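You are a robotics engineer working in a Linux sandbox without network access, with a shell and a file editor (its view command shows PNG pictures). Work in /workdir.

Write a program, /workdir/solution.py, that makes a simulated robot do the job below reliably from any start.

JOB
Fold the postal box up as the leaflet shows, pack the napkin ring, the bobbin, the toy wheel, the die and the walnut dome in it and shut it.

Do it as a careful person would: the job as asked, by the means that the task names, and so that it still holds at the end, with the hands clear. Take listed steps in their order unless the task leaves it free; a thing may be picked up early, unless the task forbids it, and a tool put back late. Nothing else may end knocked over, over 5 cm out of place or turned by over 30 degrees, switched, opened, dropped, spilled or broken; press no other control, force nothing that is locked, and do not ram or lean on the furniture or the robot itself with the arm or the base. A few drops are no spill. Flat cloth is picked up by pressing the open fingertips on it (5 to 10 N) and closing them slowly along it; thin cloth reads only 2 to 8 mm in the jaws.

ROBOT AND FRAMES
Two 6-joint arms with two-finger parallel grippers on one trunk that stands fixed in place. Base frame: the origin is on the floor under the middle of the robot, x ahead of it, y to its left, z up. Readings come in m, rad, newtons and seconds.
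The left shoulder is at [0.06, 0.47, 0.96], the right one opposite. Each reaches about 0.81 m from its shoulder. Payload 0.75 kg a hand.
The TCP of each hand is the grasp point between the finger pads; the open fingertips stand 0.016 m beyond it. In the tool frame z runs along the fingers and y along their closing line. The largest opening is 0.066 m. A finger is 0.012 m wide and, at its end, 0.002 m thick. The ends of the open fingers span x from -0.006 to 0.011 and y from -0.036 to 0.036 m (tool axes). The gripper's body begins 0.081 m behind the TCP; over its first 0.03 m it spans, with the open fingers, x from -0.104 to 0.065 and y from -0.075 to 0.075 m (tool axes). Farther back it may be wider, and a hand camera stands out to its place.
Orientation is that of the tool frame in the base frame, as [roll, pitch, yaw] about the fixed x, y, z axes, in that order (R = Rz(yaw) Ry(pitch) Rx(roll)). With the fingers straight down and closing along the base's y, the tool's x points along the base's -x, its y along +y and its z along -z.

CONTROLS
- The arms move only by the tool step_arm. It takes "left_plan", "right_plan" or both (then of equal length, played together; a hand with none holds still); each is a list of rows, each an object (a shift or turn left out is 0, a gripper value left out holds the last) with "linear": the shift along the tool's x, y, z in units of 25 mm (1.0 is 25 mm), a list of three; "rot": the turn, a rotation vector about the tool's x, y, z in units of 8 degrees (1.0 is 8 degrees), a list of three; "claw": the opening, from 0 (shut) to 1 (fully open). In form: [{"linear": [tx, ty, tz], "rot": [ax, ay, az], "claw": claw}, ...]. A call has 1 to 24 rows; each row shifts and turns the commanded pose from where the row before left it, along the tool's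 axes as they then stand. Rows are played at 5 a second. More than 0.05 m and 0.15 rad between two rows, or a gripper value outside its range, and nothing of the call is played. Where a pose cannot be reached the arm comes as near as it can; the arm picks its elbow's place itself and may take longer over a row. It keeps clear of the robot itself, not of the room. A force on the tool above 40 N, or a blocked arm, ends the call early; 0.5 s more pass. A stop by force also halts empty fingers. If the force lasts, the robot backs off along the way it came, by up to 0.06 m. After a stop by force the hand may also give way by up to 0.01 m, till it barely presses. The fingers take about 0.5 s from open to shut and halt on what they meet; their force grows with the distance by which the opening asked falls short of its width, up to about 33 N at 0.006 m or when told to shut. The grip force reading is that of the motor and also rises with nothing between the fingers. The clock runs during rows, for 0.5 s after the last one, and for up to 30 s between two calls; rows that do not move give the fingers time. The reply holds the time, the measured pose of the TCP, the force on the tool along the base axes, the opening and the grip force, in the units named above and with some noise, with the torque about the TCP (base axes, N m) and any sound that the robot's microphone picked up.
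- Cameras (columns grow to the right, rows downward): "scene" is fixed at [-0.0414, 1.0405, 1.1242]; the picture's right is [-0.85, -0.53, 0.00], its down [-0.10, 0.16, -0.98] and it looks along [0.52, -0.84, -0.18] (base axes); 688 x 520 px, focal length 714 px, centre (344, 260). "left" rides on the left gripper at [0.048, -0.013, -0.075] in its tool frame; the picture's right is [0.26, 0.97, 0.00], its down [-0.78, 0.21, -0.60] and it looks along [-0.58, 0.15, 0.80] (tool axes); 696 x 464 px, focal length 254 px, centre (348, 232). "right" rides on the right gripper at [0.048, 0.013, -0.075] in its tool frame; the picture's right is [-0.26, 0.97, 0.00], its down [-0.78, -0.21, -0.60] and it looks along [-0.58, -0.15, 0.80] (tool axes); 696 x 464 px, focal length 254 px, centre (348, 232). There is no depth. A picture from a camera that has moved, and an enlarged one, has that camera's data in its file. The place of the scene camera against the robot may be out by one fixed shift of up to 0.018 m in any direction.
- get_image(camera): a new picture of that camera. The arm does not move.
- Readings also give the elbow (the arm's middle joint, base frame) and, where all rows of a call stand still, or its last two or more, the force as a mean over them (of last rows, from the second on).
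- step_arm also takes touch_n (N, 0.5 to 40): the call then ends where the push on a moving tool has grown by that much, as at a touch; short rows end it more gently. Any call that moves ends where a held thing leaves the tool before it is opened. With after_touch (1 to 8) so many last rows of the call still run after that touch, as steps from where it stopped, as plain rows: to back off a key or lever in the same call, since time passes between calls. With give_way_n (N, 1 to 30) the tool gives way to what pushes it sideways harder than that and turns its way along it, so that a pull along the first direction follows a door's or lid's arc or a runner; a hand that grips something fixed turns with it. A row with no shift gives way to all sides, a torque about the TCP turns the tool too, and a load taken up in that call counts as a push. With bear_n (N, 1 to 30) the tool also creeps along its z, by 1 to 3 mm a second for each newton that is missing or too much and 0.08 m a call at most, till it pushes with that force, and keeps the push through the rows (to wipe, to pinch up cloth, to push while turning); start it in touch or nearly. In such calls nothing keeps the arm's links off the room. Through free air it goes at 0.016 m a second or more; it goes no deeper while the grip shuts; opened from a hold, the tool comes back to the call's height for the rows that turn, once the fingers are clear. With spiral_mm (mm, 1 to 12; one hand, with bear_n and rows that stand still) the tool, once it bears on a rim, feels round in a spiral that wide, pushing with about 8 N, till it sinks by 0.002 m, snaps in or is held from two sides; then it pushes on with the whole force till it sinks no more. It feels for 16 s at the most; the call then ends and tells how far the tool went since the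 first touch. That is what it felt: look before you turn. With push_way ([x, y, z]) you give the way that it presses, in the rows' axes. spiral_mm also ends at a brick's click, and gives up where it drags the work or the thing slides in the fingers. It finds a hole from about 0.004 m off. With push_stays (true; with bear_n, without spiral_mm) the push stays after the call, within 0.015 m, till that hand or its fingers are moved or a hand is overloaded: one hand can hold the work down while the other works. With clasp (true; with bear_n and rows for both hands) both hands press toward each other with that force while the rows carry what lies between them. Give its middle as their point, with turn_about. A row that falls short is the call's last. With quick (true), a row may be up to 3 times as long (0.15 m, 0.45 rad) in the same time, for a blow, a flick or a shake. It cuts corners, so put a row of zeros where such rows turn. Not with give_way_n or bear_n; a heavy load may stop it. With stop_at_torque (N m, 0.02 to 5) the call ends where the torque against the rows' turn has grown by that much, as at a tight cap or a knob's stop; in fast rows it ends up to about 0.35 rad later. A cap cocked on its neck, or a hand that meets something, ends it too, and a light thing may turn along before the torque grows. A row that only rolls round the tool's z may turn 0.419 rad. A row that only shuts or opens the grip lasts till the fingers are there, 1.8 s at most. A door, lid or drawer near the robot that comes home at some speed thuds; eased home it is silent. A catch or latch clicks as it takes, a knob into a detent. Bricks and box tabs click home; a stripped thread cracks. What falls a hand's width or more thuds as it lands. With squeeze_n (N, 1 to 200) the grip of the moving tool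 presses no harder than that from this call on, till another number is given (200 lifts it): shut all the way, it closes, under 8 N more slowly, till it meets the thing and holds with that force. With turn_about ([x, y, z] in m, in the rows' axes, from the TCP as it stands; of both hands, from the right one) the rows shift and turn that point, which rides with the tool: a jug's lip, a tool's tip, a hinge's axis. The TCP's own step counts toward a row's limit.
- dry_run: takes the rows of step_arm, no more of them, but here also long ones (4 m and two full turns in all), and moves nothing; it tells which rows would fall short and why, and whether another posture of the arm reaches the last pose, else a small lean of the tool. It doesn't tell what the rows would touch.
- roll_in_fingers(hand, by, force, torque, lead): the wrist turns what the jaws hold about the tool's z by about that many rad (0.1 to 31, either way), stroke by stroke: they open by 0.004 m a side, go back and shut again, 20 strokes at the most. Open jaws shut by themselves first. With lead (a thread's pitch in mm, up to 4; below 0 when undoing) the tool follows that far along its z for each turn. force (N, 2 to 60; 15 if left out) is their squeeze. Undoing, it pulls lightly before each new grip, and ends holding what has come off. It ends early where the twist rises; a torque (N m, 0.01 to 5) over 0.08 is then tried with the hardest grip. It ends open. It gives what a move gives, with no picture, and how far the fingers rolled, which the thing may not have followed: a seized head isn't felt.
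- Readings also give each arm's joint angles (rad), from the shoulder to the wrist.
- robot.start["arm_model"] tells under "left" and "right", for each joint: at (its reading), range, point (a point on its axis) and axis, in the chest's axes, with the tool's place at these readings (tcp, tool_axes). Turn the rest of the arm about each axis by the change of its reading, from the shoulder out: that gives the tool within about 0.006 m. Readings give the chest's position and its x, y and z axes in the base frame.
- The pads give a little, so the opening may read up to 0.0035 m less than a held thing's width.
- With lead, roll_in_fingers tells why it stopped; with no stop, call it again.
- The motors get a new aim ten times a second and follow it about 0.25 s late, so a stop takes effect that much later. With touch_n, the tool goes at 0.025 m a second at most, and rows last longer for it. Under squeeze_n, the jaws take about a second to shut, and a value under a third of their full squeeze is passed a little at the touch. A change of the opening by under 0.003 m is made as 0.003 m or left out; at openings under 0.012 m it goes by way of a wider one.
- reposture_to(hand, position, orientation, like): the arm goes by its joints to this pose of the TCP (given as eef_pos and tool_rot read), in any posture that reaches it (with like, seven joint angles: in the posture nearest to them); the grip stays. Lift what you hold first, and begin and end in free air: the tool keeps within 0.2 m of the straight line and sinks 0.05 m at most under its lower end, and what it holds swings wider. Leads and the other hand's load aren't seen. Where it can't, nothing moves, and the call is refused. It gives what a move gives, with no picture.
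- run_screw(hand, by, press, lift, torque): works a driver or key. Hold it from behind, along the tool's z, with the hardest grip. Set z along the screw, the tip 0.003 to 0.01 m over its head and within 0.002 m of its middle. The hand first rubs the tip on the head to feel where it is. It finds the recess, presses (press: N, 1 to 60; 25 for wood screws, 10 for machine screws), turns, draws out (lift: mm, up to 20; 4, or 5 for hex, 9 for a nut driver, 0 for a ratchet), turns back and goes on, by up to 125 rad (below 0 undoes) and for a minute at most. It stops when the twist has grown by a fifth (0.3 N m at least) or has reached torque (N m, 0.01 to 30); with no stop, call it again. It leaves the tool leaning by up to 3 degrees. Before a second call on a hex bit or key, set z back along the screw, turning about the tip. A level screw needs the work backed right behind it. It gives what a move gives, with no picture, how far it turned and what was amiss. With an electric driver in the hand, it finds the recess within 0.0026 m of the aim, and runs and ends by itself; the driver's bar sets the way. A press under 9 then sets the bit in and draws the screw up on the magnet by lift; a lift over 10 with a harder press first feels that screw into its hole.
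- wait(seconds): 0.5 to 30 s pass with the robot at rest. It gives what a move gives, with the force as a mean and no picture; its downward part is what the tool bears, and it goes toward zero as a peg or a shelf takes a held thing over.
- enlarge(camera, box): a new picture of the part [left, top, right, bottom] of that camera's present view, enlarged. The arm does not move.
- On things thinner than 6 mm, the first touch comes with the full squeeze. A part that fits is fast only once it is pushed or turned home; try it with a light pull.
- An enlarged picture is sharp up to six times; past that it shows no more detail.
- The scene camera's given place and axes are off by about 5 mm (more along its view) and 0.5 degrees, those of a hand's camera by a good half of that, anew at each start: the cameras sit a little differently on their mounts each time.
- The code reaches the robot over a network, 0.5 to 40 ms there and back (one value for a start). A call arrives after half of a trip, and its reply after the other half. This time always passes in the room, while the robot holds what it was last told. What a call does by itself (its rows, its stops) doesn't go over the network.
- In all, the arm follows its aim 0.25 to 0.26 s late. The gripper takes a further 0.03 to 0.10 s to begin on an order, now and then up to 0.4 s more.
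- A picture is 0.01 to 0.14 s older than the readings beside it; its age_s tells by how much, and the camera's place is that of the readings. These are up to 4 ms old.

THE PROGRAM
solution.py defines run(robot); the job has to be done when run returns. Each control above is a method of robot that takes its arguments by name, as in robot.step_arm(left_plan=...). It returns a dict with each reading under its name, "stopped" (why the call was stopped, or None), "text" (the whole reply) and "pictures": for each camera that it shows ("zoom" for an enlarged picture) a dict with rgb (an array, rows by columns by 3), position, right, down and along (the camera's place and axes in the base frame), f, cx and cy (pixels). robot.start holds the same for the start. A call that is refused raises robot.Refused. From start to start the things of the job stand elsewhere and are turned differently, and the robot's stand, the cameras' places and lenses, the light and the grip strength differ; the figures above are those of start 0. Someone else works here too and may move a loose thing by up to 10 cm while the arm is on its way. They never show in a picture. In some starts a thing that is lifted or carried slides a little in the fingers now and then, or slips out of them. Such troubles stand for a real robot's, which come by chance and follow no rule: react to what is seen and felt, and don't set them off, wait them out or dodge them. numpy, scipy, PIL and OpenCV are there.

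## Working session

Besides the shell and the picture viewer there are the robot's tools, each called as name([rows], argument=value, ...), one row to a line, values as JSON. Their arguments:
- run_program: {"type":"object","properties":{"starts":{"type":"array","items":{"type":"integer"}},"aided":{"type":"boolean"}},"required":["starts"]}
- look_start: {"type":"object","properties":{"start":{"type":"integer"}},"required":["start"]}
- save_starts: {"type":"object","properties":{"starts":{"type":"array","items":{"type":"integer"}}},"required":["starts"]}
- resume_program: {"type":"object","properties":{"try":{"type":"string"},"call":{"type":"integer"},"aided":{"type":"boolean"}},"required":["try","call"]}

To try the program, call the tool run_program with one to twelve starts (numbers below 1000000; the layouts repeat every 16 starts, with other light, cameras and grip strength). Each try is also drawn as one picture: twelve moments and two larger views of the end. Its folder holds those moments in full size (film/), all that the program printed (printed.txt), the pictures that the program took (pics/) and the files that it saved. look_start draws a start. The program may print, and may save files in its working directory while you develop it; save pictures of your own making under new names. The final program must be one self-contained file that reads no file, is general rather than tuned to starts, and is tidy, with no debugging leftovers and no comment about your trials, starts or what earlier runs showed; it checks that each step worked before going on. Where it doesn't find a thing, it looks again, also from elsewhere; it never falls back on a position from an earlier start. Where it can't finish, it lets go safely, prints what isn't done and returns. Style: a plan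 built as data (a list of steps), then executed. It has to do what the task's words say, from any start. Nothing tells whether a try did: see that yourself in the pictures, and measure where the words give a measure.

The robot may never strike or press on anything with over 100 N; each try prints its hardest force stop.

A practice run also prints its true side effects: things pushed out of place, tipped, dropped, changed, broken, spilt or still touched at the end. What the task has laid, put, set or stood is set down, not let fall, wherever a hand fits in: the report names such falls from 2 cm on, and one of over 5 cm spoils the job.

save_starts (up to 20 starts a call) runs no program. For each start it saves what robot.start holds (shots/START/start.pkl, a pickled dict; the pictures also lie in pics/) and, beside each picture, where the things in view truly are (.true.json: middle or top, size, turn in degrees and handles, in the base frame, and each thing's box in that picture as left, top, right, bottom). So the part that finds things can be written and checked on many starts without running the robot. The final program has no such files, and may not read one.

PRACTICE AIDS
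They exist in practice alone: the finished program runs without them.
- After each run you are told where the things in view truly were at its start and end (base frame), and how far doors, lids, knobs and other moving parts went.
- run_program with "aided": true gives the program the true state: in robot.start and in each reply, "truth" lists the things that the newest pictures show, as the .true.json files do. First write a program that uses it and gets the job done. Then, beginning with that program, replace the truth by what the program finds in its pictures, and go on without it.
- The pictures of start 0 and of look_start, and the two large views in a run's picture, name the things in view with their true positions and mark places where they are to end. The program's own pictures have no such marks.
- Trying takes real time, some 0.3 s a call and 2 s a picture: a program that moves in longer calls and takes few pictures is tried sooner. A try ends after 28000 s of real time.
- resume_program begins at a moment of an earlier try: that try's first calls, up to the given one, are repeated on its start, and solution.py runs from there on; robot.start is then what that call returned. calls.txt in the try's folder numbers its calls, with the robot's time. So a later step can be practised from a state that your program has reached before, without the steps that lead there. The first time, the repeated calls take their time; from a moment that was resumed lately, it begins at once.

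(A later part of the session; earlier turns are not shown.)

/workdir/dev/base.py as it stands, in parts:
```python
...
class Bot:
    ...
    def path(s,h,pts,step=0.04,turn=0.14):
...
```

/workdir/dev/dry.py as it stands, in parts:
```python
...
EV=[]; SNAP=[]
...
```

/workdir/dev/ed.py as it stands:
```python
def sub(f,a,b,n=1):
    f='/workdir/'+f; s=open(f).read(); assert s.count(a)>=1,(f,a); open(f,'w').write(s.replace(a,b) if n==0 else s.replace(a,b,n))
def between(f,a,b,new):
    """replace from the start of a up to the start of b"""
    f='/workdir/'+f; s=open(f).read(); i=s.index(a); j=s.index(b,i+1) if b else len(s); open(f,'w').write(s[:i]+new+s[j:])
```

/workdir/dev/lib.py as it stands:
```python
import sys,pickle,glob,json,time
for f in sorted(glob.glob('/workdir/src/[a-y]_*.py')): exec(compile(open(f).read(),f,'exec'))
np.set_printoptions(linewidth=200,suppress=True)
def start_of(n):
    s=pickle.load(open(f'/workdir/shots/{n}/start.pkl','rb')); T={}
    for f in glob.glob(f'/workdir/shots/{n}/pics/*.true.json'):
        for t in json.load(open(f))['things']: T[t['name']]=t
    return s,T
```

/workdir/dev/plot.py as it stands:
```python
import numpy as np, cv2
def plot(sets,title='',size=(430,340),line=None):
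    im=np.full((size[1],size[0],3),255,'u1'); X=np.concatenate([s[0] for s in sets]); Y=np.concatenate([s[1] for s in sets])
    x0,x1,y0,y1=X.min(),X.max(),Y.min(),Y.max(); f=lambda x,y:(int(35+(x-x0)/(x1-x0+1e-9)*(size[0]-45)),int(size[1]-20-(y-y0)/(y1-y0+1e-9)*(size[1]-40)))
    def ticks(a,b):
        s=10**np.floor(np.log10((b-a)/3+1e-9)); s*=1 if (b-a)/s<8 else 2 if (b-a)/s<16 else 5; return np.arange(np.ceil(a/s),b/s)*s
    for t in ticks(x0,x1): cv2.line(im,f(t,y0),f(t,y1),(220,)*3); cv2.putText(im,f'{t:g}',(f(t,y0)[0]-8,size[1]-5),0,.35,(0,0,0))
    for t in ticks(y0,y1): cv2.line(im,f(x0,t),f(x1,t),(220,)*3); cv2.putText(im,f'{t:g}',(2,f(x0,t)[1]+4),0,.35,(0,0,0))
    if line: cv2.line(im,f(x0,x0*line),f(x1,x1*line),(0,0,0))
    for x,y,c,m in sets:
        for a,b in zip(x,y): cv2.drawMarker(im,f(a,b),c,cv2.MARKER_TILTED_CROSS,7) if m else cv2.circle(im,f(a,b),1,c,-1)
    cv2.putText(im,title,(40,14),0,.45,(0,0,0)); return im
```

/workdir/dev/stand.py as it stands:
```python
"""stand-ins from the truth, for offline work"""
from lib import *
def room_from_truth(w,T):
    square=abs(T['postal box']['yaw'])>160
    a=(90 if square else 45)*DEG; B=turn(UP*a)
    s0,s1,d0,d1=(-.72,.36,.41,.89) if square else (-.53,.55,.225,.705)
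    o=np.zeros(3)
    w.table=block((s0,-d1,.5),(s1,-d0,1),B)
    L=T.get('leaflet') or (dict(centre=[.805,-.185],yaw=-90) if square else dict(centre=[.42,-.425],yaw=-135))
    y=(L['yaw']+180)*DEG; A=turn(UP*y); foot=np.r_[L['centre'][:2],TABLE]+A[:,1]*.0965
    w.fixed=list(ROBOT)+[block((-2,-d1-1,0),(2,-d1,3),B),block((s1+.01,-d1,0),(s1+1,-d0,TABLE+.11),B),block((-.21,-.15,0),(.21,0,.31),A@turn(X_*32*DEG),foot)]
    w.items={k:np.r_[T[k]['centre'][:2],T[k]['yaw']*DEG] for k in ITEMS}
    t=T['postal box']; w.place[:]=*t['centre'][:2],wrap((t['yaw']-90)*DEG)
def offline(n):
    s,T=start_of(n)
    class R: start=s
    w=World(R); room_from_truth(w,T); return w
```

```bash
cd /workdir; cat dev/dryall.sh; dev/dryall.sh "0 7 5" "14 3 13" 2>&1 | grep -v rss
```

```text
#!/bin/bash
cd /workdir; A=${1:-"1 2 3 4 5 6 7 0"}; B=${2:-"8 9 10 11 12 13 15 14"}
OMP_NUM_THREADS=1 python dev/dry.py $A > /tmp/dA.txt 2>&1 &
OMP_NUM_THREADS=1 python dev/dry.py $B > /tmp/dB.txt 2>&1; wait; cat /tmp/dA.txt /tmp/dB.txt | cut -c1-300
0 101s D10 0 pnL12:1.2 ptL34:0.7 D18 6 D16 D1 7 D6 8 D20 11 D5 12 D4 14 D12 D1 15 D8 17 PnL34:0.7 24 PbL24:1.1 25 PtL24:0.5 26 PdL42:0.2 27 pwL42:0.6 PwL0:0.9 28 low [(0.27, 7), (0.41, 27), (0.74, 25)]
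7 89s pbR34:1.0 pnR34:0.7 ptR42:0.3 D10 0 pdR49:0.0 D13 8 D10 11 D14 15 D11 23 PnR34:0.6 24 PbR24:1.1 25 ptR42:0.3 PtR24:0.9 26 PdR42:0.3 27 PwR12:0.9 28 low [(0.17, 25), (0.41, 26), (0.5, 28)]
5 97s pnR24:1.1 ptR12:1.2 pwR24:0.4 D18 0 pbR42:0.5 D13 8 D15 11 D14 15 PnR24:1.0 24 PbR12:1.2 25 PtR12:1.0 26 PdR34:0.8 27 PwR34:0.3 28 low [(0.49, 27), (0.54, 10), (0.73, 14)]
Traceback (most recent call last):
  File "/workdir/dev/dry.py", line 51, in <module>
    for n in map(int,sys.argv[1:]): draw(run(n),f'/tmp/dry{n}.png')
                                         ~~~^^^
  File "/workdir/dev/dry.py", line 25, in run
    way=P.prepare(plan[k:]); sc=P.scores(s,w.angles,w.place[None],.5)[1][0]; low.append((round(sc,2),k))
  File "/workdir/src/l_plan.py", line 338, in prepare
    find_items(world, list(world.items))
    ~~~~~~~~~~^^^^^^^^^^^^^^^^^^^^^^^^^^
  File "/workdir/src/h_things.py", line 120, in find_items
    world.rest(world.arms[hand].other.hand)
    ~~~~~~~~~~^^^^^^^^^^^^^^^^^^^^^^^^^^^^^
  File "/workdir/src/f_world.py", line 214, in rest
    self.travel(hand, rest_pose(hand))
    ~~~~~~~~~~~^^^^^^^^^^^^^^^^^^^^^^^
  File "/workdir/src/f_world.py", line 184, in travel
    arm.swing(best[2], pose[2])
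    ~~~~~~~~~^^^^^^^^^^^^^^^^^^
  File "/workdir/src/d_arm.py", line 287, in swing
    self.play([(np.array([np.interp(s, way, joint) for joint in corners.T]), opening) for s in at])
    ~~~~~~~~~^^^^^^^^^^^^^^^^^^^^^^^^^^^^^^^^^^^^^^^^^^^^^^^^^^^^^^^^^^^^^^^^^^^^^^^^^^^^^^^^^^^^^^
  File "/workdir/src/d_arm.py", line 193, in play
    row = self.send(rows, **options)
  File "/workdir/src/d_arm.py", line 157, in send
    reply, other = self.robot.step_arm(**{self.hand + "_plan": rows}, **options), self.other
                   ^^^^^^^^^^^^^^^^^^^
AttributeError: type object 'R' has no attribute 'step_arm'
```

```bash
cd /workdir && cat dev/dry.py && cat dev/dryall.sh && wc -l src/*.py
```

```text
"""the planner on a layout without the robot: python dev/dry.py start..."""
import sys; sys.path.insert(0,'/workdir/dev')
from stand import *
import lib, traceback
from plot import *
V=int(os.environ.get('V',0)) if (os:=__import__('os')) else 0
EV=[]; SNAP=[]
def sd(w,p): return (np.array(p[:2])@w.table[1][:2,:2]*[1,-1]).round(2)
def snap(w,tag): SNAP.append((tag,w.place.copy(),dict(w.angles),{k:v.copy() for k,v in {**w.items,**w.contents()}.items()}))
def carry(w,name,to,slot=None):
    floor=TABLE+2*HALF*(slot is not None); c=transport(w,name,picks(w,name),to,floor)
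    if c is None: raise Failed('no hand can bring '+name)
    at=w.items[name]; w.items[name]=np.r_[to[:2],c[4]]
    w.record(name,w.items[name])
    EV.append(('P' if slot is not None else 'p')+name[0]+f'{c[1][0].upper()}{abs(c[2])}:{c[0]:.1f}'); V and print('   carry',name,sd(w,at),'->',sd(w,to),c[1],c[2],round(c[0],2)); snap(w,'carry '+name); return c[1]
def slide(self,way,arm,end):
    w=self.world; EV.append(f'D{np.linalg.norm((end-w.place)[:2])*100:.0f}'); V and print('   drag',sd(w,w.place),'->',sd(w,end),round(end[2]/DEG),arm.hand)
    w.place[:]=end+RNG.normal(size=3)*[.005,.005,.025]; snap(w,'drag')
lib.carry=carry; Planner.slide=slide; lib.report=lambda w,r:None; lib.note_packed=lambda *a:None
def run(n):
    global RNG; RNG=np.random.default_rng(n); EV.clear(); SNAP.clear(); t0=time.time()
    w=offline(n); P=Planner(w); plan=make_plan(); snap(w,'start'); low=[]
    try:
        for k,s in enumerate(plan):
            way=P.prepare(plan[k:]); sc=P.scores(s,w.angles,w.place[None],.5)[1][0]; low.append((round(sc,2),k))
            V and print(k,s.what,way.hand,sd(w,w.place),round(w.place[2]/DEG),round(sc,2))
            EV.append(str(k)) if EV[-1:] and not EV[-1].isdigit() else 0
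            for t in range(4*isinstance(s,Pack)):
                try: s.do(w,way,P); break
                except Failed as e:
                    if t==3: raise
                    EV.append('X'); P.distrust(s,way); way=P.prepare(plan[k:])
            w.angles=s.result(w.angles); w.place[:]+=RNG.normal(size=3)*[.002,.002,.01]
    except Failed as e: EV.append('FAILED '+s.what+': '+str(e)); snap(w,'failed')
    print(n,f'{time.time()-t0:.0f}s',' '.join(EV),'low',[(float(a),b) for a,b in sorted(low)[:3]],flush=True)
    import resource; print('  rss',resource.getrusage(0).ru_maxrss//1024)
    return w
def draw(w,name):
    tiles=[]; B=w.table[1][:2,:2]
    def px(p): s,d=(np.atleast_2d(p)[:,:2]@B*[1,-1]).T; c=w.table[0][:2]@B*[1,-1]; return np.c_[190-(s-c[0])*300,100-(d-c[1])*300].round().astype('i4')
    for tag,pl,ang,items in SNAP[:20]:
        im=np.full((230,380,3),255,'u1')
        for c,R,h,_ in [w.table]+w.fixed:
            cv2.polylines(im,[cv2.convexHull(px(c+np.array(list(product((1,-1),repeat=3)))*h@R.T))],True,(150,150,150))
        t,Bb=box_frame(pl)
        for k,(R,at) in panel_frames(ang).items(): cv2.polylines(im,[px((PANELS[k]['poly']@R[:,:2].T+at)@Bb.T+t)],True,(40,100,160))
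        for k,at in items.items(): cv2.circle(im,tuple(map(int,px(at)[0])),6,(0,0,200)); cv2.putText(im,k[0],tuple(map(int,px(at)[0]+(-4,4))),0,.35,(0,0,0))
        cv2.putText(im,tag,(3,12),0,.4,(0,0,0)); tiles.append(im)
    tiles+=[tiles[0]*0]*(-len(tiles)%4); cv2.imwrite(name,np.vstack([np.hstack(tiles[i:i+4]) for i in range(0,len(tiles),4)]))
if __name__=='__main__':
    for n in map(int,sys.argv[1:]): draw(run(n),f'/tmp/dry{n}.png')
#!/bin/bash
cd /workdir; A=${1:-"1 2 3 4 5 6 7 0"}; B=${2:-"8 9 10 11 12 13 15 14"}
OMP_NUM_THREADS=1 python dev/dry.py $A > /tmp/dA.txt 2>&1 &
OMP_NUM_THREADS=1 python dev/dry.py $B > /tmp/dB.txt 2>&1; wait; cat /tmp/dA.txt /tmp/dB.txt | cut -c1-300
    91 src/a_math.py
    95 src/b_card.py
   243 src/c_vision.py
   302 src/d_arm.py
   156 src/e_space.py
   316 src/f_world.py
   158 src/g_survey.py
   161 src/h_things.py
   269 src/i_fold.py
   673 src/j_two.py
   213 src/k_items.py
   344 src/l_plan.py
    87 src/m_run.py
  3108 total
```

```bash
cd /workdir && cat src/m_run.py
```

```text
# ---------------------------------------------------------------- the job

def make_plan():
    plan = [Fold(f"{side} side", *angles) for side in ("right", "left") for angles in ((24, 30), (55, 68), (84, 89, True))]
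    plan += [Ear(f"{side} {end} ear") for end in ("front", "back") for side in ("right", "left")]
    plan += [Fold("inner wall", 16, 21), Bend("inner wall", 40, 54), Fold("inner wall", 74, 84, True)]
    plan += [Bend("front wall", 13, 21), Lock()]
    plan += [Fold(f"{side} lid wing", *angles) for side in ("right", "left") for angles in ((50, 68), (88, 94, True))]
    plan += [Fold("lid flap", 25, 54, True), Fold("lid flap", 50, 56, True)]
    return plan + [Lift(), Raise(), *map(Pack, ITEMS), Shut(), Home()]


def let_go(world):
    """After a mishap: set down what is carried, open the fingers and lift the hands clear, a pinning hand last."""
    for arm in sorted(world.arms.values(), key=lambda arm: abs(arm.width - 4 * MM) < MM):
        if arm.load:
            put_back(world, arm)
            continue
        p, R = arm.pose()
        if arm.tip()[2] > TABLE + 0.1 and world.gaps(arm.hand, p[None], R[None], arm.width)[0] > 0.01:
            continue
        back = unit(UP - R[:, 2])
        try:
            arm.opening = arm.width if arm.squeeze < 5 else arm.opening
            arm.move([(p + UP * 4 * MM, R)])
            arm.grip(min(OPEN, arm.width + 0.014 * (arm.squeeze > 2)), squeeze_n=200)
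            arm.move([(p + back * 0.03, R), (p + back * 0.05 + UP * 0.035, R)], step=12 * MM)
        except (Failed, world.robot.Refused):
            with suppress(Failed, world.robot.Refused):
                arm.grip(min(OPEN, arm.width + 0.014 * (arm.squeeze > 2)), squeeze_n=200)
                arm.swing(arm.q - [0, 0.2, 0, 0, 0, 0])


def take_stock(world, step):
    """Find out anew how the box and the things lie."""
    let_go(world)
    world.disturbed(15 * MM, 6 * DEG)
    near, far = sorted(HANDS, key=lambda hand: np.linalg.norm(world.arms[hand].tip()[:2] - world.place[:2]))
    world.rest(far)
    world.inspect(near, step.panels)
    if world.items:
        find_items(world, list(world.items))


def carry_out(world, planner, steps):
    """Do the first of these steps, and try again till the pictures show it done."""
    step, tries, unsure = steps[0], 0.0, False
    while unsure or not step.done(world):
        if tries >= step.tries + unsure:
            raise Failed(f"could not {step.what}")
        way = None
        try:
            if unsure:
                take_stock(world, step)
                unsure = False
                continue
            way = planner.prepare(steps)
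            if way.role is None:
                world.rest(HANDS[way.hand == "left"])
            step.do(world, way, *[planner] * isinstance(step, Pack))
            tries += 1
        except Exception as trouble:
            print(f"Trying to {step.what}: {trouble}.")
            note_trouble(world, trouble)
            tries, unsure = tries + getattr(trouble, "weight", 1), True
            if way and not isinstance(trouble, Moved):
                planner.distrust(step, way)


def run(robot):
    world, plan = World(robot), make_plan()
    try:
        survey(world)
        planner = Planner(world)
        while plan:
            carry_out(world, planner, plan)
            del plan[0]
        print("The box is folded, packed and shut.")
    except Exception as trouble:
        print(f"Giving up: {trouble}. Not done: {'; '.join(step.what for step in plan)}.")
        with suppress(Failed, robot.Refused):
            let_go(world)
    for hand in HANDS:
        with suppress(Failed, robot.Refused):
            world.rest(hand)
```

```bash
cd /workdir && cat src/l_plan.py
```

```text
# ---------------------------------------------------------------- where the box has to lie for each step

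ENOUGH = 0.15                                                   # the least score at which a way is taken


def fitness(way, hand, places, world, solids):
    """How well a hand can go a way with the box at each place; 1 is ample room in the joints and all round."""
    t, B = box_frame(places)
    fit = np.full(len(places), -1.0)
    wrists = placed(way.p - 0.2 * way.R[..., 2], t, B) - shoulder(hand)
    i = np.flatnonzero((wrists ** 2).sum(2).max(1) < 0.602 ** 2)
    if len(i):
        p, R = placed(way.p, t[i], B[i]), B[i, None] @ way.R
        q = inverse(hand, p, R)
        fit[i] = np.minimum(joint_margin(q) / 0.12, -distance(placed(way.support, t[i], B[i]), [world.table]).max(1) / 0.012)
        p, R, q, i = (part[fit[i] > 0] for part in (p, R, q, i))
    if len(i):
        gaps = np.minimum(distance(placed(way.outline, t[i], B[i]), solids).min(1),
                          distance(link_points(hand, q, p, R), solids).min((1, 2)) - 0.035)
        fit[i] = np.minimum(fit[i], gaps / 0.015)
    return np.minimum(fit, 1.3) - way.cost


def best_ways(ways, places, world, solids):
    """For each place the best score, and the numbers of that way and of its hand."""
    front = int(level(world.place[2]) @ (shoulder("right") - shoulder("left")) > 0)
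    best, choice, known = np.full(len(places), -1.0), np.zeros((len(places), 2), int), {}
    for k in np.argsort([way.cost for way in ways]):
        way = ways[k]
        if not all(len(suit) for _, suit, _ in way.helpers):
            continue
        for h in {None: (0, 1), "left": (0,), "right": (1,), "front": (front,), "back": (1 - front,)}[way.role]:
            i = np.flatnonzero(best < 1.3 - way.cost)
            score = fitness(way, HANDS[h], places[i], world, solids)
            for n, (holders, suit, _) in enumerate(way.helpers):
                if (h, n) not in known:
                    known[h, n] = np.array([fitness(other, HANDS[1 - h], places, world, solids) for other in holders])
                score = np.minimum(score, known[h, n][suit][:, i].max(0)) + 0.01 * score
            better = score > best[i]
            best[i[better]], choice[i[better]] = score[better], (k, h)
    return best, choice


def chosen(world, ways, choice):
    """The way with these numbers, and for each task of the other hand the best way that keeps clear of this arm."""
    def score(holder, links):
        fit = fitness(holder, other, world.place[None], world, world.fixed)[0]
        gap = cdist(placed(BODY, holder.p, holder.R).reshape(-1, 3), links.reshape(-1, 3)).min()
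        return fit > 0, min(fit, (gap - 0.045) / 0.02 - holder.cost)

    way, other, (t, B) = ways[choice[0]], HANDS[1 - choice[1]], box_frame(world.place)
    way.hand, p, R = HANDS[choice[1]], placed(way.p, t, B), B @ way.R
    links = world.point_in_box(link_points(way.hand, inverse(way.hand, p, R), p, R))
    way.holders = [max((holders[k] for k in suit), key=lambda holder: score(holder, links[during]))
                   for holders, suit, during in way.helpers]
    for holder in way.holders:
        holder.hand = other
    return way


def card_points(angles):
    """Points along the card's cut edges and over its panels, box frame."""
    frames = panel_frames(angles)
    grid = np.array(list(product(np.arange(-320, 180, 30), np.arange(-120, 121, 30)))) * MM
    return np.vstack([edge_points(angles, slice(None, None, 6))[0]] + [
        grid[inside(PANELS[name]["poly"], grid)] @ R[:, :2].T + t for name, (R, t) in frames.items()])


def lying(stages, places, world):
    """How well the card lies at each place, at all these angles: clear of what stands round it, its base on the table."""
    t, B = box_frame(places)
    over = distance(placed(np.c_[PANELS["base"]["poly"], np.zeros(4)], t, B), [world.table]).max(1)
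    pts = np.unique(np.vstack([card_points(angles) for angles in stages]).round(4), axis=0)
    return np.minimum(distance(placed(pts, t, B), world.fixed).min(1) / 0.012, 0.95 - over / 0.07)


def stages_of(step, angles):
    """The card's angles before a step, half way and after it."""
    after = step.result(angles)
    return [angles, {name: (angles[name] + after[name]) / 2 for name in angles}, after]


def low_points(angles, ways=()):
    """Where the card and the hands come as low as the things stand, box frame."""
    pts = np.vstack([card_points(angles), *(way.outline for way in ways)])
    return pts[pts[:, 2] < 0.042]


class Planner:
    """Chooses a place of the box for each step, gets it there, and clears the things out of its way."""

    def __init__(self, world):
        self.world, self.known, self.tables, self.reaches = world, {}, {}, {}
        self.passed_on, self.failed = set(), []
        centre, axes_of, half, _ = world.table

        def grid(margin, *steps):
            spans = (np.arange(margin - size, size - margin, step) for size, step in zip(half, steps))
            return centre[:2] + np.array(list(product(*spans))) @ axes_of[:2, :2].T

        square = np.arctan2(*axes_of[1::-1, 0])
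        square += np.pi * (abs(wrap(square - world.place[2])) > np.pi / 2)
        headings = {round(wrap(square + a * DEG - world.place[2]) / (4 * DEG)) for a in (-20, -10, 0, 10, 20)}
        places = np.array([(*spot, world.place[2] + k * 4 * DEG) for spot in grid(0.05, 0.02, 0.012) for k in headings])
        far = np.array([np.linalg.norm(places[:, :2] - shoulder(hand)[:2], axis=1) for hand in HANDS])
        near = (far.min(0) < 0.7) & (far.max(0) < 0.9)
        self.places = places[near & (lying([dict.fromkeys(NAMES[1:], 90 * DEG)], places, world) > 0.45)]
        spots = grid(0.04, 0.02, 0.02)
        room = distance(np.c_[spots, np.full(len(spots), TABLE + 0.045)], world.fixed)
        self.nooks = spots[(room > 0) & (room <= 0.045)]
        self.spots = spots[(room > 0.045) & (np.linalg.norm(spots - world.place[:2] - 0.25 * level(square)[:2], axis=1) < 0.45)]

    def ways(self, step, angles):
        key = step, *(round(a / (6 * DEG)) for a in angles.values())
            self.known[key] = step.ways(angles)
            for way in self.known[key]:
                way.cost += sum(0.15 for failed, R in self.failed if failed is step and np.abs(way.R[1] - R).max() < 0.08)

    def distrust(self, step, way):
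        """Prefer other ways to one that has failed."""
        self.failed.append((step, way.R[1]))
        self.known, self.tables = ({key: value for key, value in kept.items() if key[0] is not step}
                                   for kept in (self.known, self.tables))

    def scores(self, step, angles, places, slack=0.0):
        """The step's ways, with the best score and the choice among them at each place."""
        ways, lies = self.ways(step, angles), lying(stages_of(step, angles), places, self.world) + slack
        score, choice = np.full(len(lies), -1.0), np.zeros((len(lies), 2), int)
        if isinstance(step, Pack):
            score = step.scores(self.world, ways, angles, places) if step.name in self.world.items else lies
        else:
            score[lies > 0], choice[lies > 0] = best_ways(ways, places[lies > 0], self.world, self.world.fixed)
        return ways, np.minimum(score, lies), choice

    def room_left(self, ways, choice, angles, places, names):
        """How far the card and the hand stay from each of these things, at each place."""
        t, B = box_frame(places)
        at = np.einsum("kni,nij->nkj", np.array([self.world.items[name] for name in names]).reshape(-1, 1, 3) - t, B)
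        gaps = cKDTree(low_points(angles)[:, :2]).query(at[..., :2])[0]
        for k in np.unique(choice[:, 0]):
            pts, i = ways[k].outline[ways[k].outline[:, 2] < 0.042, :2], choice[:, 0] == k
            gaps[i] = np.minimum(gaps[i], cKDTree(pts).query(at[i, :, :2])[0])
        return gaps

    def route(self, steps, stuck=(), drags=0):
        """For each step a place of the box, the way that suits there, the card's angles and the cost."""
        world, places, names = self.world, np.vstack([self.world.place, self.places]), list(self.world.items)
        moved = np.array(list(product((0, 1), repeat=len(names))), bool).reshape(2 ** len(names), -1)
        value = (0.4 * moved.sum(1) ** 2 + moved @ [50 * (name in stuck) for name in names])[:, None]
        apart, spin = cdist(places[:, :2], places[:, :2]), cdist(places[:, 2:], places[:, 2:])
        efforts = np.where(spin <= 1.8 * apart, 0.8 + 2 * apart + spin, 30).astype("f4") * ~np.eye(len(places), dtype=bool)
        last = np.zeros(1, int)
        angles, stages, stay, loaded = world.angles, [], True, bool(world.packed)
        for step in steps:
            key = step, *(at.tobytes() for at in world.items.values() if isinstance(step, Pack))
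            if key not in self.tables:
                self.tables[key] = angles, *self.scores(step, angles, self.places)
            planned, ways, score, choice = self.tables[key]
            here = self.scores(step, planned if stages else angles, places[:1], 0.5) if stay else (ways, [-1], choice[:1])
            score, choice, stay = np.r_[here[1], score], np.vstack([here[2], choice]), here[1][0] > ENOUGH
            i = np.flatnonzero(score >= min(ENOUGH, score.max()))
            cost = np.where(score[i] > ENOUGH, (1.3 - np.minimum(score[i], 1.3)) ** 3, 8 + 12 * (score[i] <= 0))
            gaps = np.vstack([self.room_left(w, choice[k], angles, places[k], names) + slack
                              for w, k, slack in ((here[0], i[i == 0], 0.008), (ways, i[i > 0], 0))])
            moving = efforts[i][:, last] * np.float32(1 + loaded + max(drags - 1, 0) * (not stages))
            before = np.array([(moving + row).argmin(1) for row in value.astype("f4")])
            value = np.take_along_axis(value, before, 1) + moving[np.arange(len(i)), before]
            value += cost + 40 * (~moved @ (gaps < 0.04).T)
            stages.append((i, before, cost, (here[0], ways), choice, angles))
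            angles, last = step.result(angles), i
            if isinstance(step, Pack):
                moved, loaded = moved | (np.array(names) == step.name), True
        (subset, k), route = np.unravel_index(value.argmin(), value.shape), []
        for i, before, cost, ways, choice, angles in stages[::-1]:
            route.insert(0, (places[i[k]], ways[int(i[k] > 0)], choice[i[k]], angles, cost[k]))
            k = before[subset, k]
        return route

    def taken(self, route):
        """The table's ground that the card and the low parts of the hands need along a route."""
        last = self.world.place
        pts = [placed(low_points(self.world.angles), *box_frame(last))]
        for place, ways, choice, angles, _ in route:
            pts.append(placed(low_points(angles, [ways[choice[0]]]), *box_frame(place)))
            between = np.linspace(last, place, int(np.linalg.norm((place - last)[:2]) / 0.03) + 2)[1:-1]
            pts += list(placed(low_points(angles), *box_frame(between)))
            last = place
        return cKDTree(np.vstack(pts)[:, :2])

    def reach(self, hand, lean):
        """How well a hand, at a lean, can hold a thing on each spot of the bare table."""
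        if (hand, lean) not in self.reaches:
            p, R = holding("walnut dome", self.spots, lean, YAWS)
            score = np.minimum(joint_margin(inverse(hand, p, R)[..., None, :]) / 0.12, 1.3)
            i, j = np.nonzero(score > 0)
            score[i, j] = np.minimum(score[i, j], distance(placed(CORNERS, p[i, j], R[j]), self.world.fixed).min(1) / 0.02)
            self.reaches[hand, lean] = score.max(1) * (1 - (lean / 72) ** 2)
        return self.reaches[hand, lean]

    def free_spots(self, name, route=(), apart=0.068):
        others = np.array([at[:2] for other, at in self.world.items.items() if other != name] + [(9, 9)])
        return (cdist(self.spots, others).min(1) > apart) & (self.taken(route).query(self.spots)[0] > 0.048)

    def stand(self, name, merit, onward):
        """Stand a thing on the spot of the highest merit that it can be brought to and taken on from."""
        world, best = self.world, (0, None)
        options, was = picks(world, name), world.items[name]
        can = np.max([np.minimum(score.max(), self.reach(*key)) for key, (score, _) in options.items()] + [0 * merit], 0)
        merit = np.where((can > 0) & (merit > 0), merit + np.minimum(can, 0.6), 0) - np.linalg.norm(self.spots - was[:2], axis=1)
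        for k in np.argsort(-merit)[:40]:
            choice = merit[k] > 0 and best[0] < 0.5 and transport(world, name, options, self.spots[k])
            if choice:
                world.items[name] = np.r_[self.spots[k], choice[4]]
                best = max(best, (min(choice[0], onward()), k), key=lambda option: option[0])
                world.items[name] = was
        return best[1] is not None and carry(world, name, self.spots[best[1]])

    def park(self, name, route, packing):
        """Stand a thing off a route's ground, best where it is handy for packing, or else where the other hand can take it."""
        def easily():
            now = max((score.max() - abs(lean) / 150 for (_, lean), (score, _) in picks(self.world, name).items()), default=0)
            return max(now / 5, min(now, self.scores(packing[0], packing[1][3], packing[1][0][None])[1][0]))

        keys = list(product(HANDS, LEANS))
        reach = np.max([self.reach(*key) for key in keys], 0)
        handy = np.maximum(np.max([self.reach(*key) - abs(key[1]) / 100 for key in keys], 0), 0.25 * reach)
        handy /= 1 + (cdist(self.spots, np.vstack([self.nooks, self.spots[reach < 0.2]])) < 0.09).sum(1) / 15   # open ground is better
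        turns = [k for k in range(len(route) - 1, 0, -1) if (route[k][0] != route[k - 1][0]).any()]
        for stages, apart in [(len(route), 0.068), *((k, 0.057) for k in [len(route), *turns, 1])]:
            if self.stand(name, handy * self.free_spots(name, route[:stages], apart), easily):
                return True
        if name in self.passed_on:
            return False
        self.passed_on.add(name)
        tried, handy = picks(self.world, name), handy * self.free_spots(name, route[:1], 0.057)
        onward = np.max([np.minimum(self.reach(*key), np.minimum(self.reach(*key), handy).max())
                         for key in keys if key not in tried] + [0 * handy], 0)
        return self.stand(name, onward * self.free_spots(name), easily)

    def bring_nearer(self, name, to):
        """Stand a thing where a hand can take it on to a place in the box."""
        def onward():
            return (transport(world, name, picks(world, name), to, floor) or [0])[0]

        world, floor = self.world, TABLE + 2 * HALF
        merit = np.max([np.minimum(self.reach(hand, lean), hold_scores(
            world, hand, name, to, lean, YAWS, ITEMS[name][0] * MM + 0.008, floor).max()) for hand, lean in product(HANDS, LEANS)], 0)
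        return self.stand(name, merit * self.free_spots(name), onward)

    def drag(self, to):
        """Press both fingertips on the card and slide it to a place, or as far that way as a hand can, if any can."""
        world, ways = self.world, []
        start, walls = world.place.copy(), panel_solids(world.angles, 5 * MM)
        held = [item_solid(name, at, HALF) for name, at in world.packed.items()]
        spots = [(u, v) for u in (0, 35, -35) for v in (0, 35, -35)]
        if bend(world.angles, "back wall") < 3:
            spots += [(-180, 0), (-240, 0)]
        for (u, v), yaw, lean, opening in product(spots, range(0, 360, 45), (0, 15, -15, 30, -30, 42, -42), (56, 8)):
            if opening > 8 or held:
                R = axes(-UP, level(yaw * DEG)) @ turn(Y_ * lean * DEG)
                at = np.array([u, v, 1.5 + 4.8 * abs(sin(lean))]) * MM
                pose = at - R @ TIP, R, opening * MM
                tips = [at * [1, 1, 0] + s * R[:, 1] * opening * MM / 2 for s in (1, -1)]
                way = Way([raised(pose, 0.06), pose], (lean / 60) ** 2 + np.hypot(u + 40, v) / 900 + (opening < 56) / 4, tips)
                if way.room(walls, walls + held) > 0:
                    ways.append(way)
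        across = world.table[1][:2, 1]
        sideways = np.r_[across * ((to - start)[:2] @ across), 0]
        for corner in (to, start + sideways, to - sideways):
            path = np.linspace(start, corner, 7)
            lies = lying([world.angles], path, world)
            if lies.min() > min(lies[0], lies[-1], 0.6) - 0.2 and np.linalg.norm((corner - start)[:2]) > 0.01:
                break
        else:
            path = np.linspace(start, to, 7)
        solids = world.fixed + [item_solid(*item) for item in world.items.items()]
        scores = np.array([[np.minimum.accumulate(fitness(way, hand, path, world, solids)) for hand in HANDS] for way in ways])
        if not ways or scores[..., 1].max() <= ENOUGH:
            return False
        merit = np.where(scores > ENOUGH, scores + np.arange(7), -1)[..., 1:]
        k, h, far = np.unravel_index(merit.argmax(), merit.shape)
        self.slide(ways[k], world.arms[HANDS[h]], path[far + 1])
        return True

    def slide(self, way, arm, end):
        world, start = self.world, self.world.place.copy()
        world.rest(HANDS[arm.hand == "left"])
        world.travel(arm.hand, world.to_base(way.pose(0)))
        world.look(arm.hand)
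        if np.linalg.norm((world.place - start)[:2]) > 0.025:
            return
        start = world.place.copy()
        pose = world.to_base(way.pose(1))
        arm.move([raised(pose, 10 * MM)], step=12 * MM, free=True)
        arm.move([pose], step=4 * MM, rest=0)
        arm.bear(pose, 12)
        first, length = arm.tip(), np.linalg.norm((end - start)[:2])
        pull = np.r_[unit((end - start)[:2]), 0] * 4
        for part in np.array_split(np.linspace(start, end, int(length / 0.01) + 5)[1:], int(length / 0.06) + 1):
            arm.press([(t + B @ way.p[1], B @ way.R[1]) for t, B in zip(*box_frame(part))], 12, step=14 * MM, shove=pull)
            note(world, arm, "drag")
        share = (arm.tip() - first)[:2] @ (end - start)[:2] / length ** 2
        p, R = arm.pose()
        arm.move([(p + UP * 0.015, R), (p + UP * 0.08, R, OPEN)], step=15 * MM)
        world.place[:] = start + (end - start) * np.clip(share, 0, 1.1)
        world.disturbed(4 * MM + 0.05 * length, 3 * DEG)
        world.inspect(arm.hand)

    def prepare(self, steps):
        """Make the first of these steps possible, and give the way to do it."""
        world, stuck, drags = self.world, set(), 0
        for _ in range(16):
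            route = self.route(steps, stuck, drags)
            if not drags and (route[0][0] != world.place).any():            # go by the card's angles as they have turned out
                self.tables = {key: table for key, table in self.tables.items()
                               if key[0] is not steps[0] or table[1] is self.ways(steps[0], world.angles)}
                route = self.route(steps, stuck)
            place, ways, choice, _, cost = route[0]
            report(world, route)
            if cost > 10:
                raise Failed("there is no place for the box where the hands can do this")
            now, moving = self.taken(route[:1]), (place != world.place).any()
            in_way = [name for name, at in world.items.items() if now.query(at[:2])[0] < 0.03 + 0.008 * moving
                      and name not in stuck and (moving or not isinstance(steps[0], Pack))]
            if in_way:
                in_way.sort(key=lambda name: -max((score.max() for score, _ in picks(world, name).values()), default=0))
                packing = {step.name: (step, stage) for step, stage in zip(steps, route) if isinstance(step, Pack)}
                stuck = set() if any(self.park(name, route, packing[name]) for name in in_way) else stuck | set(in_way)
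            elif not moving:
                return chosen(world, ways, choice)
            elif self.drag(place):
                drags += 1
                if stuck:                                       # the card may have pushed these along
                    find_items(world, list(world.items))
            else:
                ways, score, choice = self.scores(steps[0], world.angles, world.place[None], 0.5)
                if score[0] <= 0:
                    raise Failed("no hand can slide the box")
                return chosen(world, ways, choice[0])
        raise Failed("the box could not be brought into place")
```

```bash
cd /workdir && python - <<'E'
import sys; sys.path.insert(0,'/workdir/dev')
from ed import *
sub('dev/dry.py',"lib.carry=carry;","lib.find_items=lambda w,names,*a,**k:(EV.append('F'),V and print('   find',names,getattr(w,'stuck',None)))\nlib.carry=carry;")
E
(V=1 OMP_NUM_THREADS=1 python dev/dry.py 14 > /tmp/d14.txt 2>&1 &) ; OMP_NUM_THREADS=1 python dev/dry.py 3 13 2>&1 | cut -c1-300; cat /tmp/d14.txt
```

```text
3 138s pnR24:0.8 ptR42:0.3 pbR34:0.9 D16 pwR49:0.1 0 pwL24:1.1 D10 F 8 pwR49:0.0 9 D16 11 D26 F 15 pwR24:0.7 D14 23 PnR24:0.8 24 PbR0:1.2 25 PtR34:0.1 26 PdR42:0.3 27 pwR0:0.3 PwR12:0.6 28 low [(0.21, 25), (0.42, 26), (0.7, 21)]
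  rss 242
13 79s pnR24:1.1 ptR42:0.4 pbR42:0.4 D16 0 pwR24:1.0 2 D11 8 D3 10 D14 11 D22 15 D3 F 20 D16 23 PnR24:0.6 24 PbR42:0.3 25 PtR42:0.2 26 PdR24:0.9 27 PwR24:1.0 28 low [(0.36, 25), (0.46, 24), (0.69, 23)]
  rss 360
   drag [-0.2   0.53] -> [-0.29  0.5 ] 99 right
0 fold the right side to 24 degrees right [-0.29  0.51] 97 1.24
1 fold the right side to 55 degrees right [-0.3  0.5] 97 1.07
2 fold the right side to 84 degrees right [-0.29  0.5 ] 98 1.11
3 fold the left side to 24 degrees right [-0.29  0.5 ] 98 0.93
4 fold the left side to 55 degrees right [-0.28  0.5 ] 97 0.85
5 fold the left side to 84 degrees right [-0.28  0.5 ] 98 1.11
   carry napkin ring [0.03 0.46] -> [0.3  0.55] left 12 1.11
   drag [-0.29  0.5 ] -> [-0.17  0.5 ] 99 right
6 turn the right front ear in right [-0.17  0.51] 100 0.85
   drag [-0.17  0.51] -> [-0.29  0.48] 91 right
7 turn the left front ear in right [-0.29  0.47] 90 0.51
   drag [-0.29  0.47] -> [-0.21  0.48] 91 right
8 turn the right back ear in right [-0.22  0.48] 92 0.85
9 turn the left back ear in right [-0.21  0.48] 92 1.08
10 fold the inner wall to 16 degrees right [-0.21  0.48] 93 0.96
   carry bobbin [0.17 0.55] -> [0.28 0.63] left 12 1.11
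   drag [-0.22  0.48] -> [-0.01  0.48] 91 right
11 bend the inner wall to 40 degrees left [-0.01  0.48] 93 1.13
   drag [-0.01  0.48] -> [0.03 0.48] 91 right
12 fold the inner wall to 74 degrees left [0.03 0.48] 93 0.82
   drag [0.03 0.48] -> [0.01 0.48] 91 left
   find ['napkin ring', 'bobbin', 'toy wheel', 'die', 'walnut dome'] None
13 bend the front wall to 13 degrees left [0.   0.47] 92 1.14
   drag [0.   0.47] -> [0.03 0.48] 91 right
14 lock the front wall left [0.03 0.48] 91 0.37
   carry toy wheel [0.06 0.6 ] -> [0.2  0.67] left 34 0.09
   drag [0.03 0.48] -> [-0.01  0.5 ] 91 right
15 fold the right lid wing to 50 degrees right [-0.    0.51] 90 0.99
16 fold the right lid wing to 88 degrees right [-0.    0.51] 90 1.24
   drag [-0.    0.51] -> [-0.03  0.49] 91 right
17 fold the left lid wing to 50 degrees right [-0.03  0.5 ] 93 0.59
18 fold the left lid wing to 88 degrees right [-0.03  0.5 ] 92 1.16
19 fold the lid flap to 25 degrees right [-0.04  0.5 ] 91 1.3
20 fold the lid flap to 50 degrees right [-0.03  0.5 ] 91 1.3
21 lift the lid right [-0.04  0.5 ] 90 0.7
22 raise the back wall right [-0.04  0.49] 90 1.18
23 pack the napkin ring left [-0.04  0.49] 90 0.76
   carry napkin ring [0.3  0.55] -> [-0.07  0.53] left -49 0.11
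24 pack the bobbin left [-0.04  0.5 ] 90 1.01
   carry bobbin [0.28 0.63] -> [-0.04  0.5 ] left 34 0.59
25 pack the toy wheel left [-0.03  0.5 ] 91 0.42
   carry toy wheel [0.2  0.67] -> [-0.07  0.46] left -49 0.09
26 pack the die left [-0.03  0.5 ] 90 0.35
   carry die [0.23 0.57] -> [0.   0.53] left -24 0.3
27 pack the walnut dome left [-0.03  0.5 ] 91 0.61
   carry walnut dome [0.14 0.64] -> [-0.    0.46] left 24 0.08
28 shut the lid right [-0.04  0.49] 91 1.01
29 press the lid home right [-0.04  0.49] 92 1.26
14 115s D10 0 pnL12:1.1 D12 6 D12 7 D8 8 pbL12:1.1 D21 11 D4 12 D2 F 13 D3 14 ptL34:0.1 D4 15 D3 17 PnL49:0.1 24 PbL34:0.6 25 PtL49:0.1 26 PdL24:0.3 27 PwL24:0.1 28 low [(0.35, 26), (0.37, 14), (0.42, 25)]
  rss 259
```

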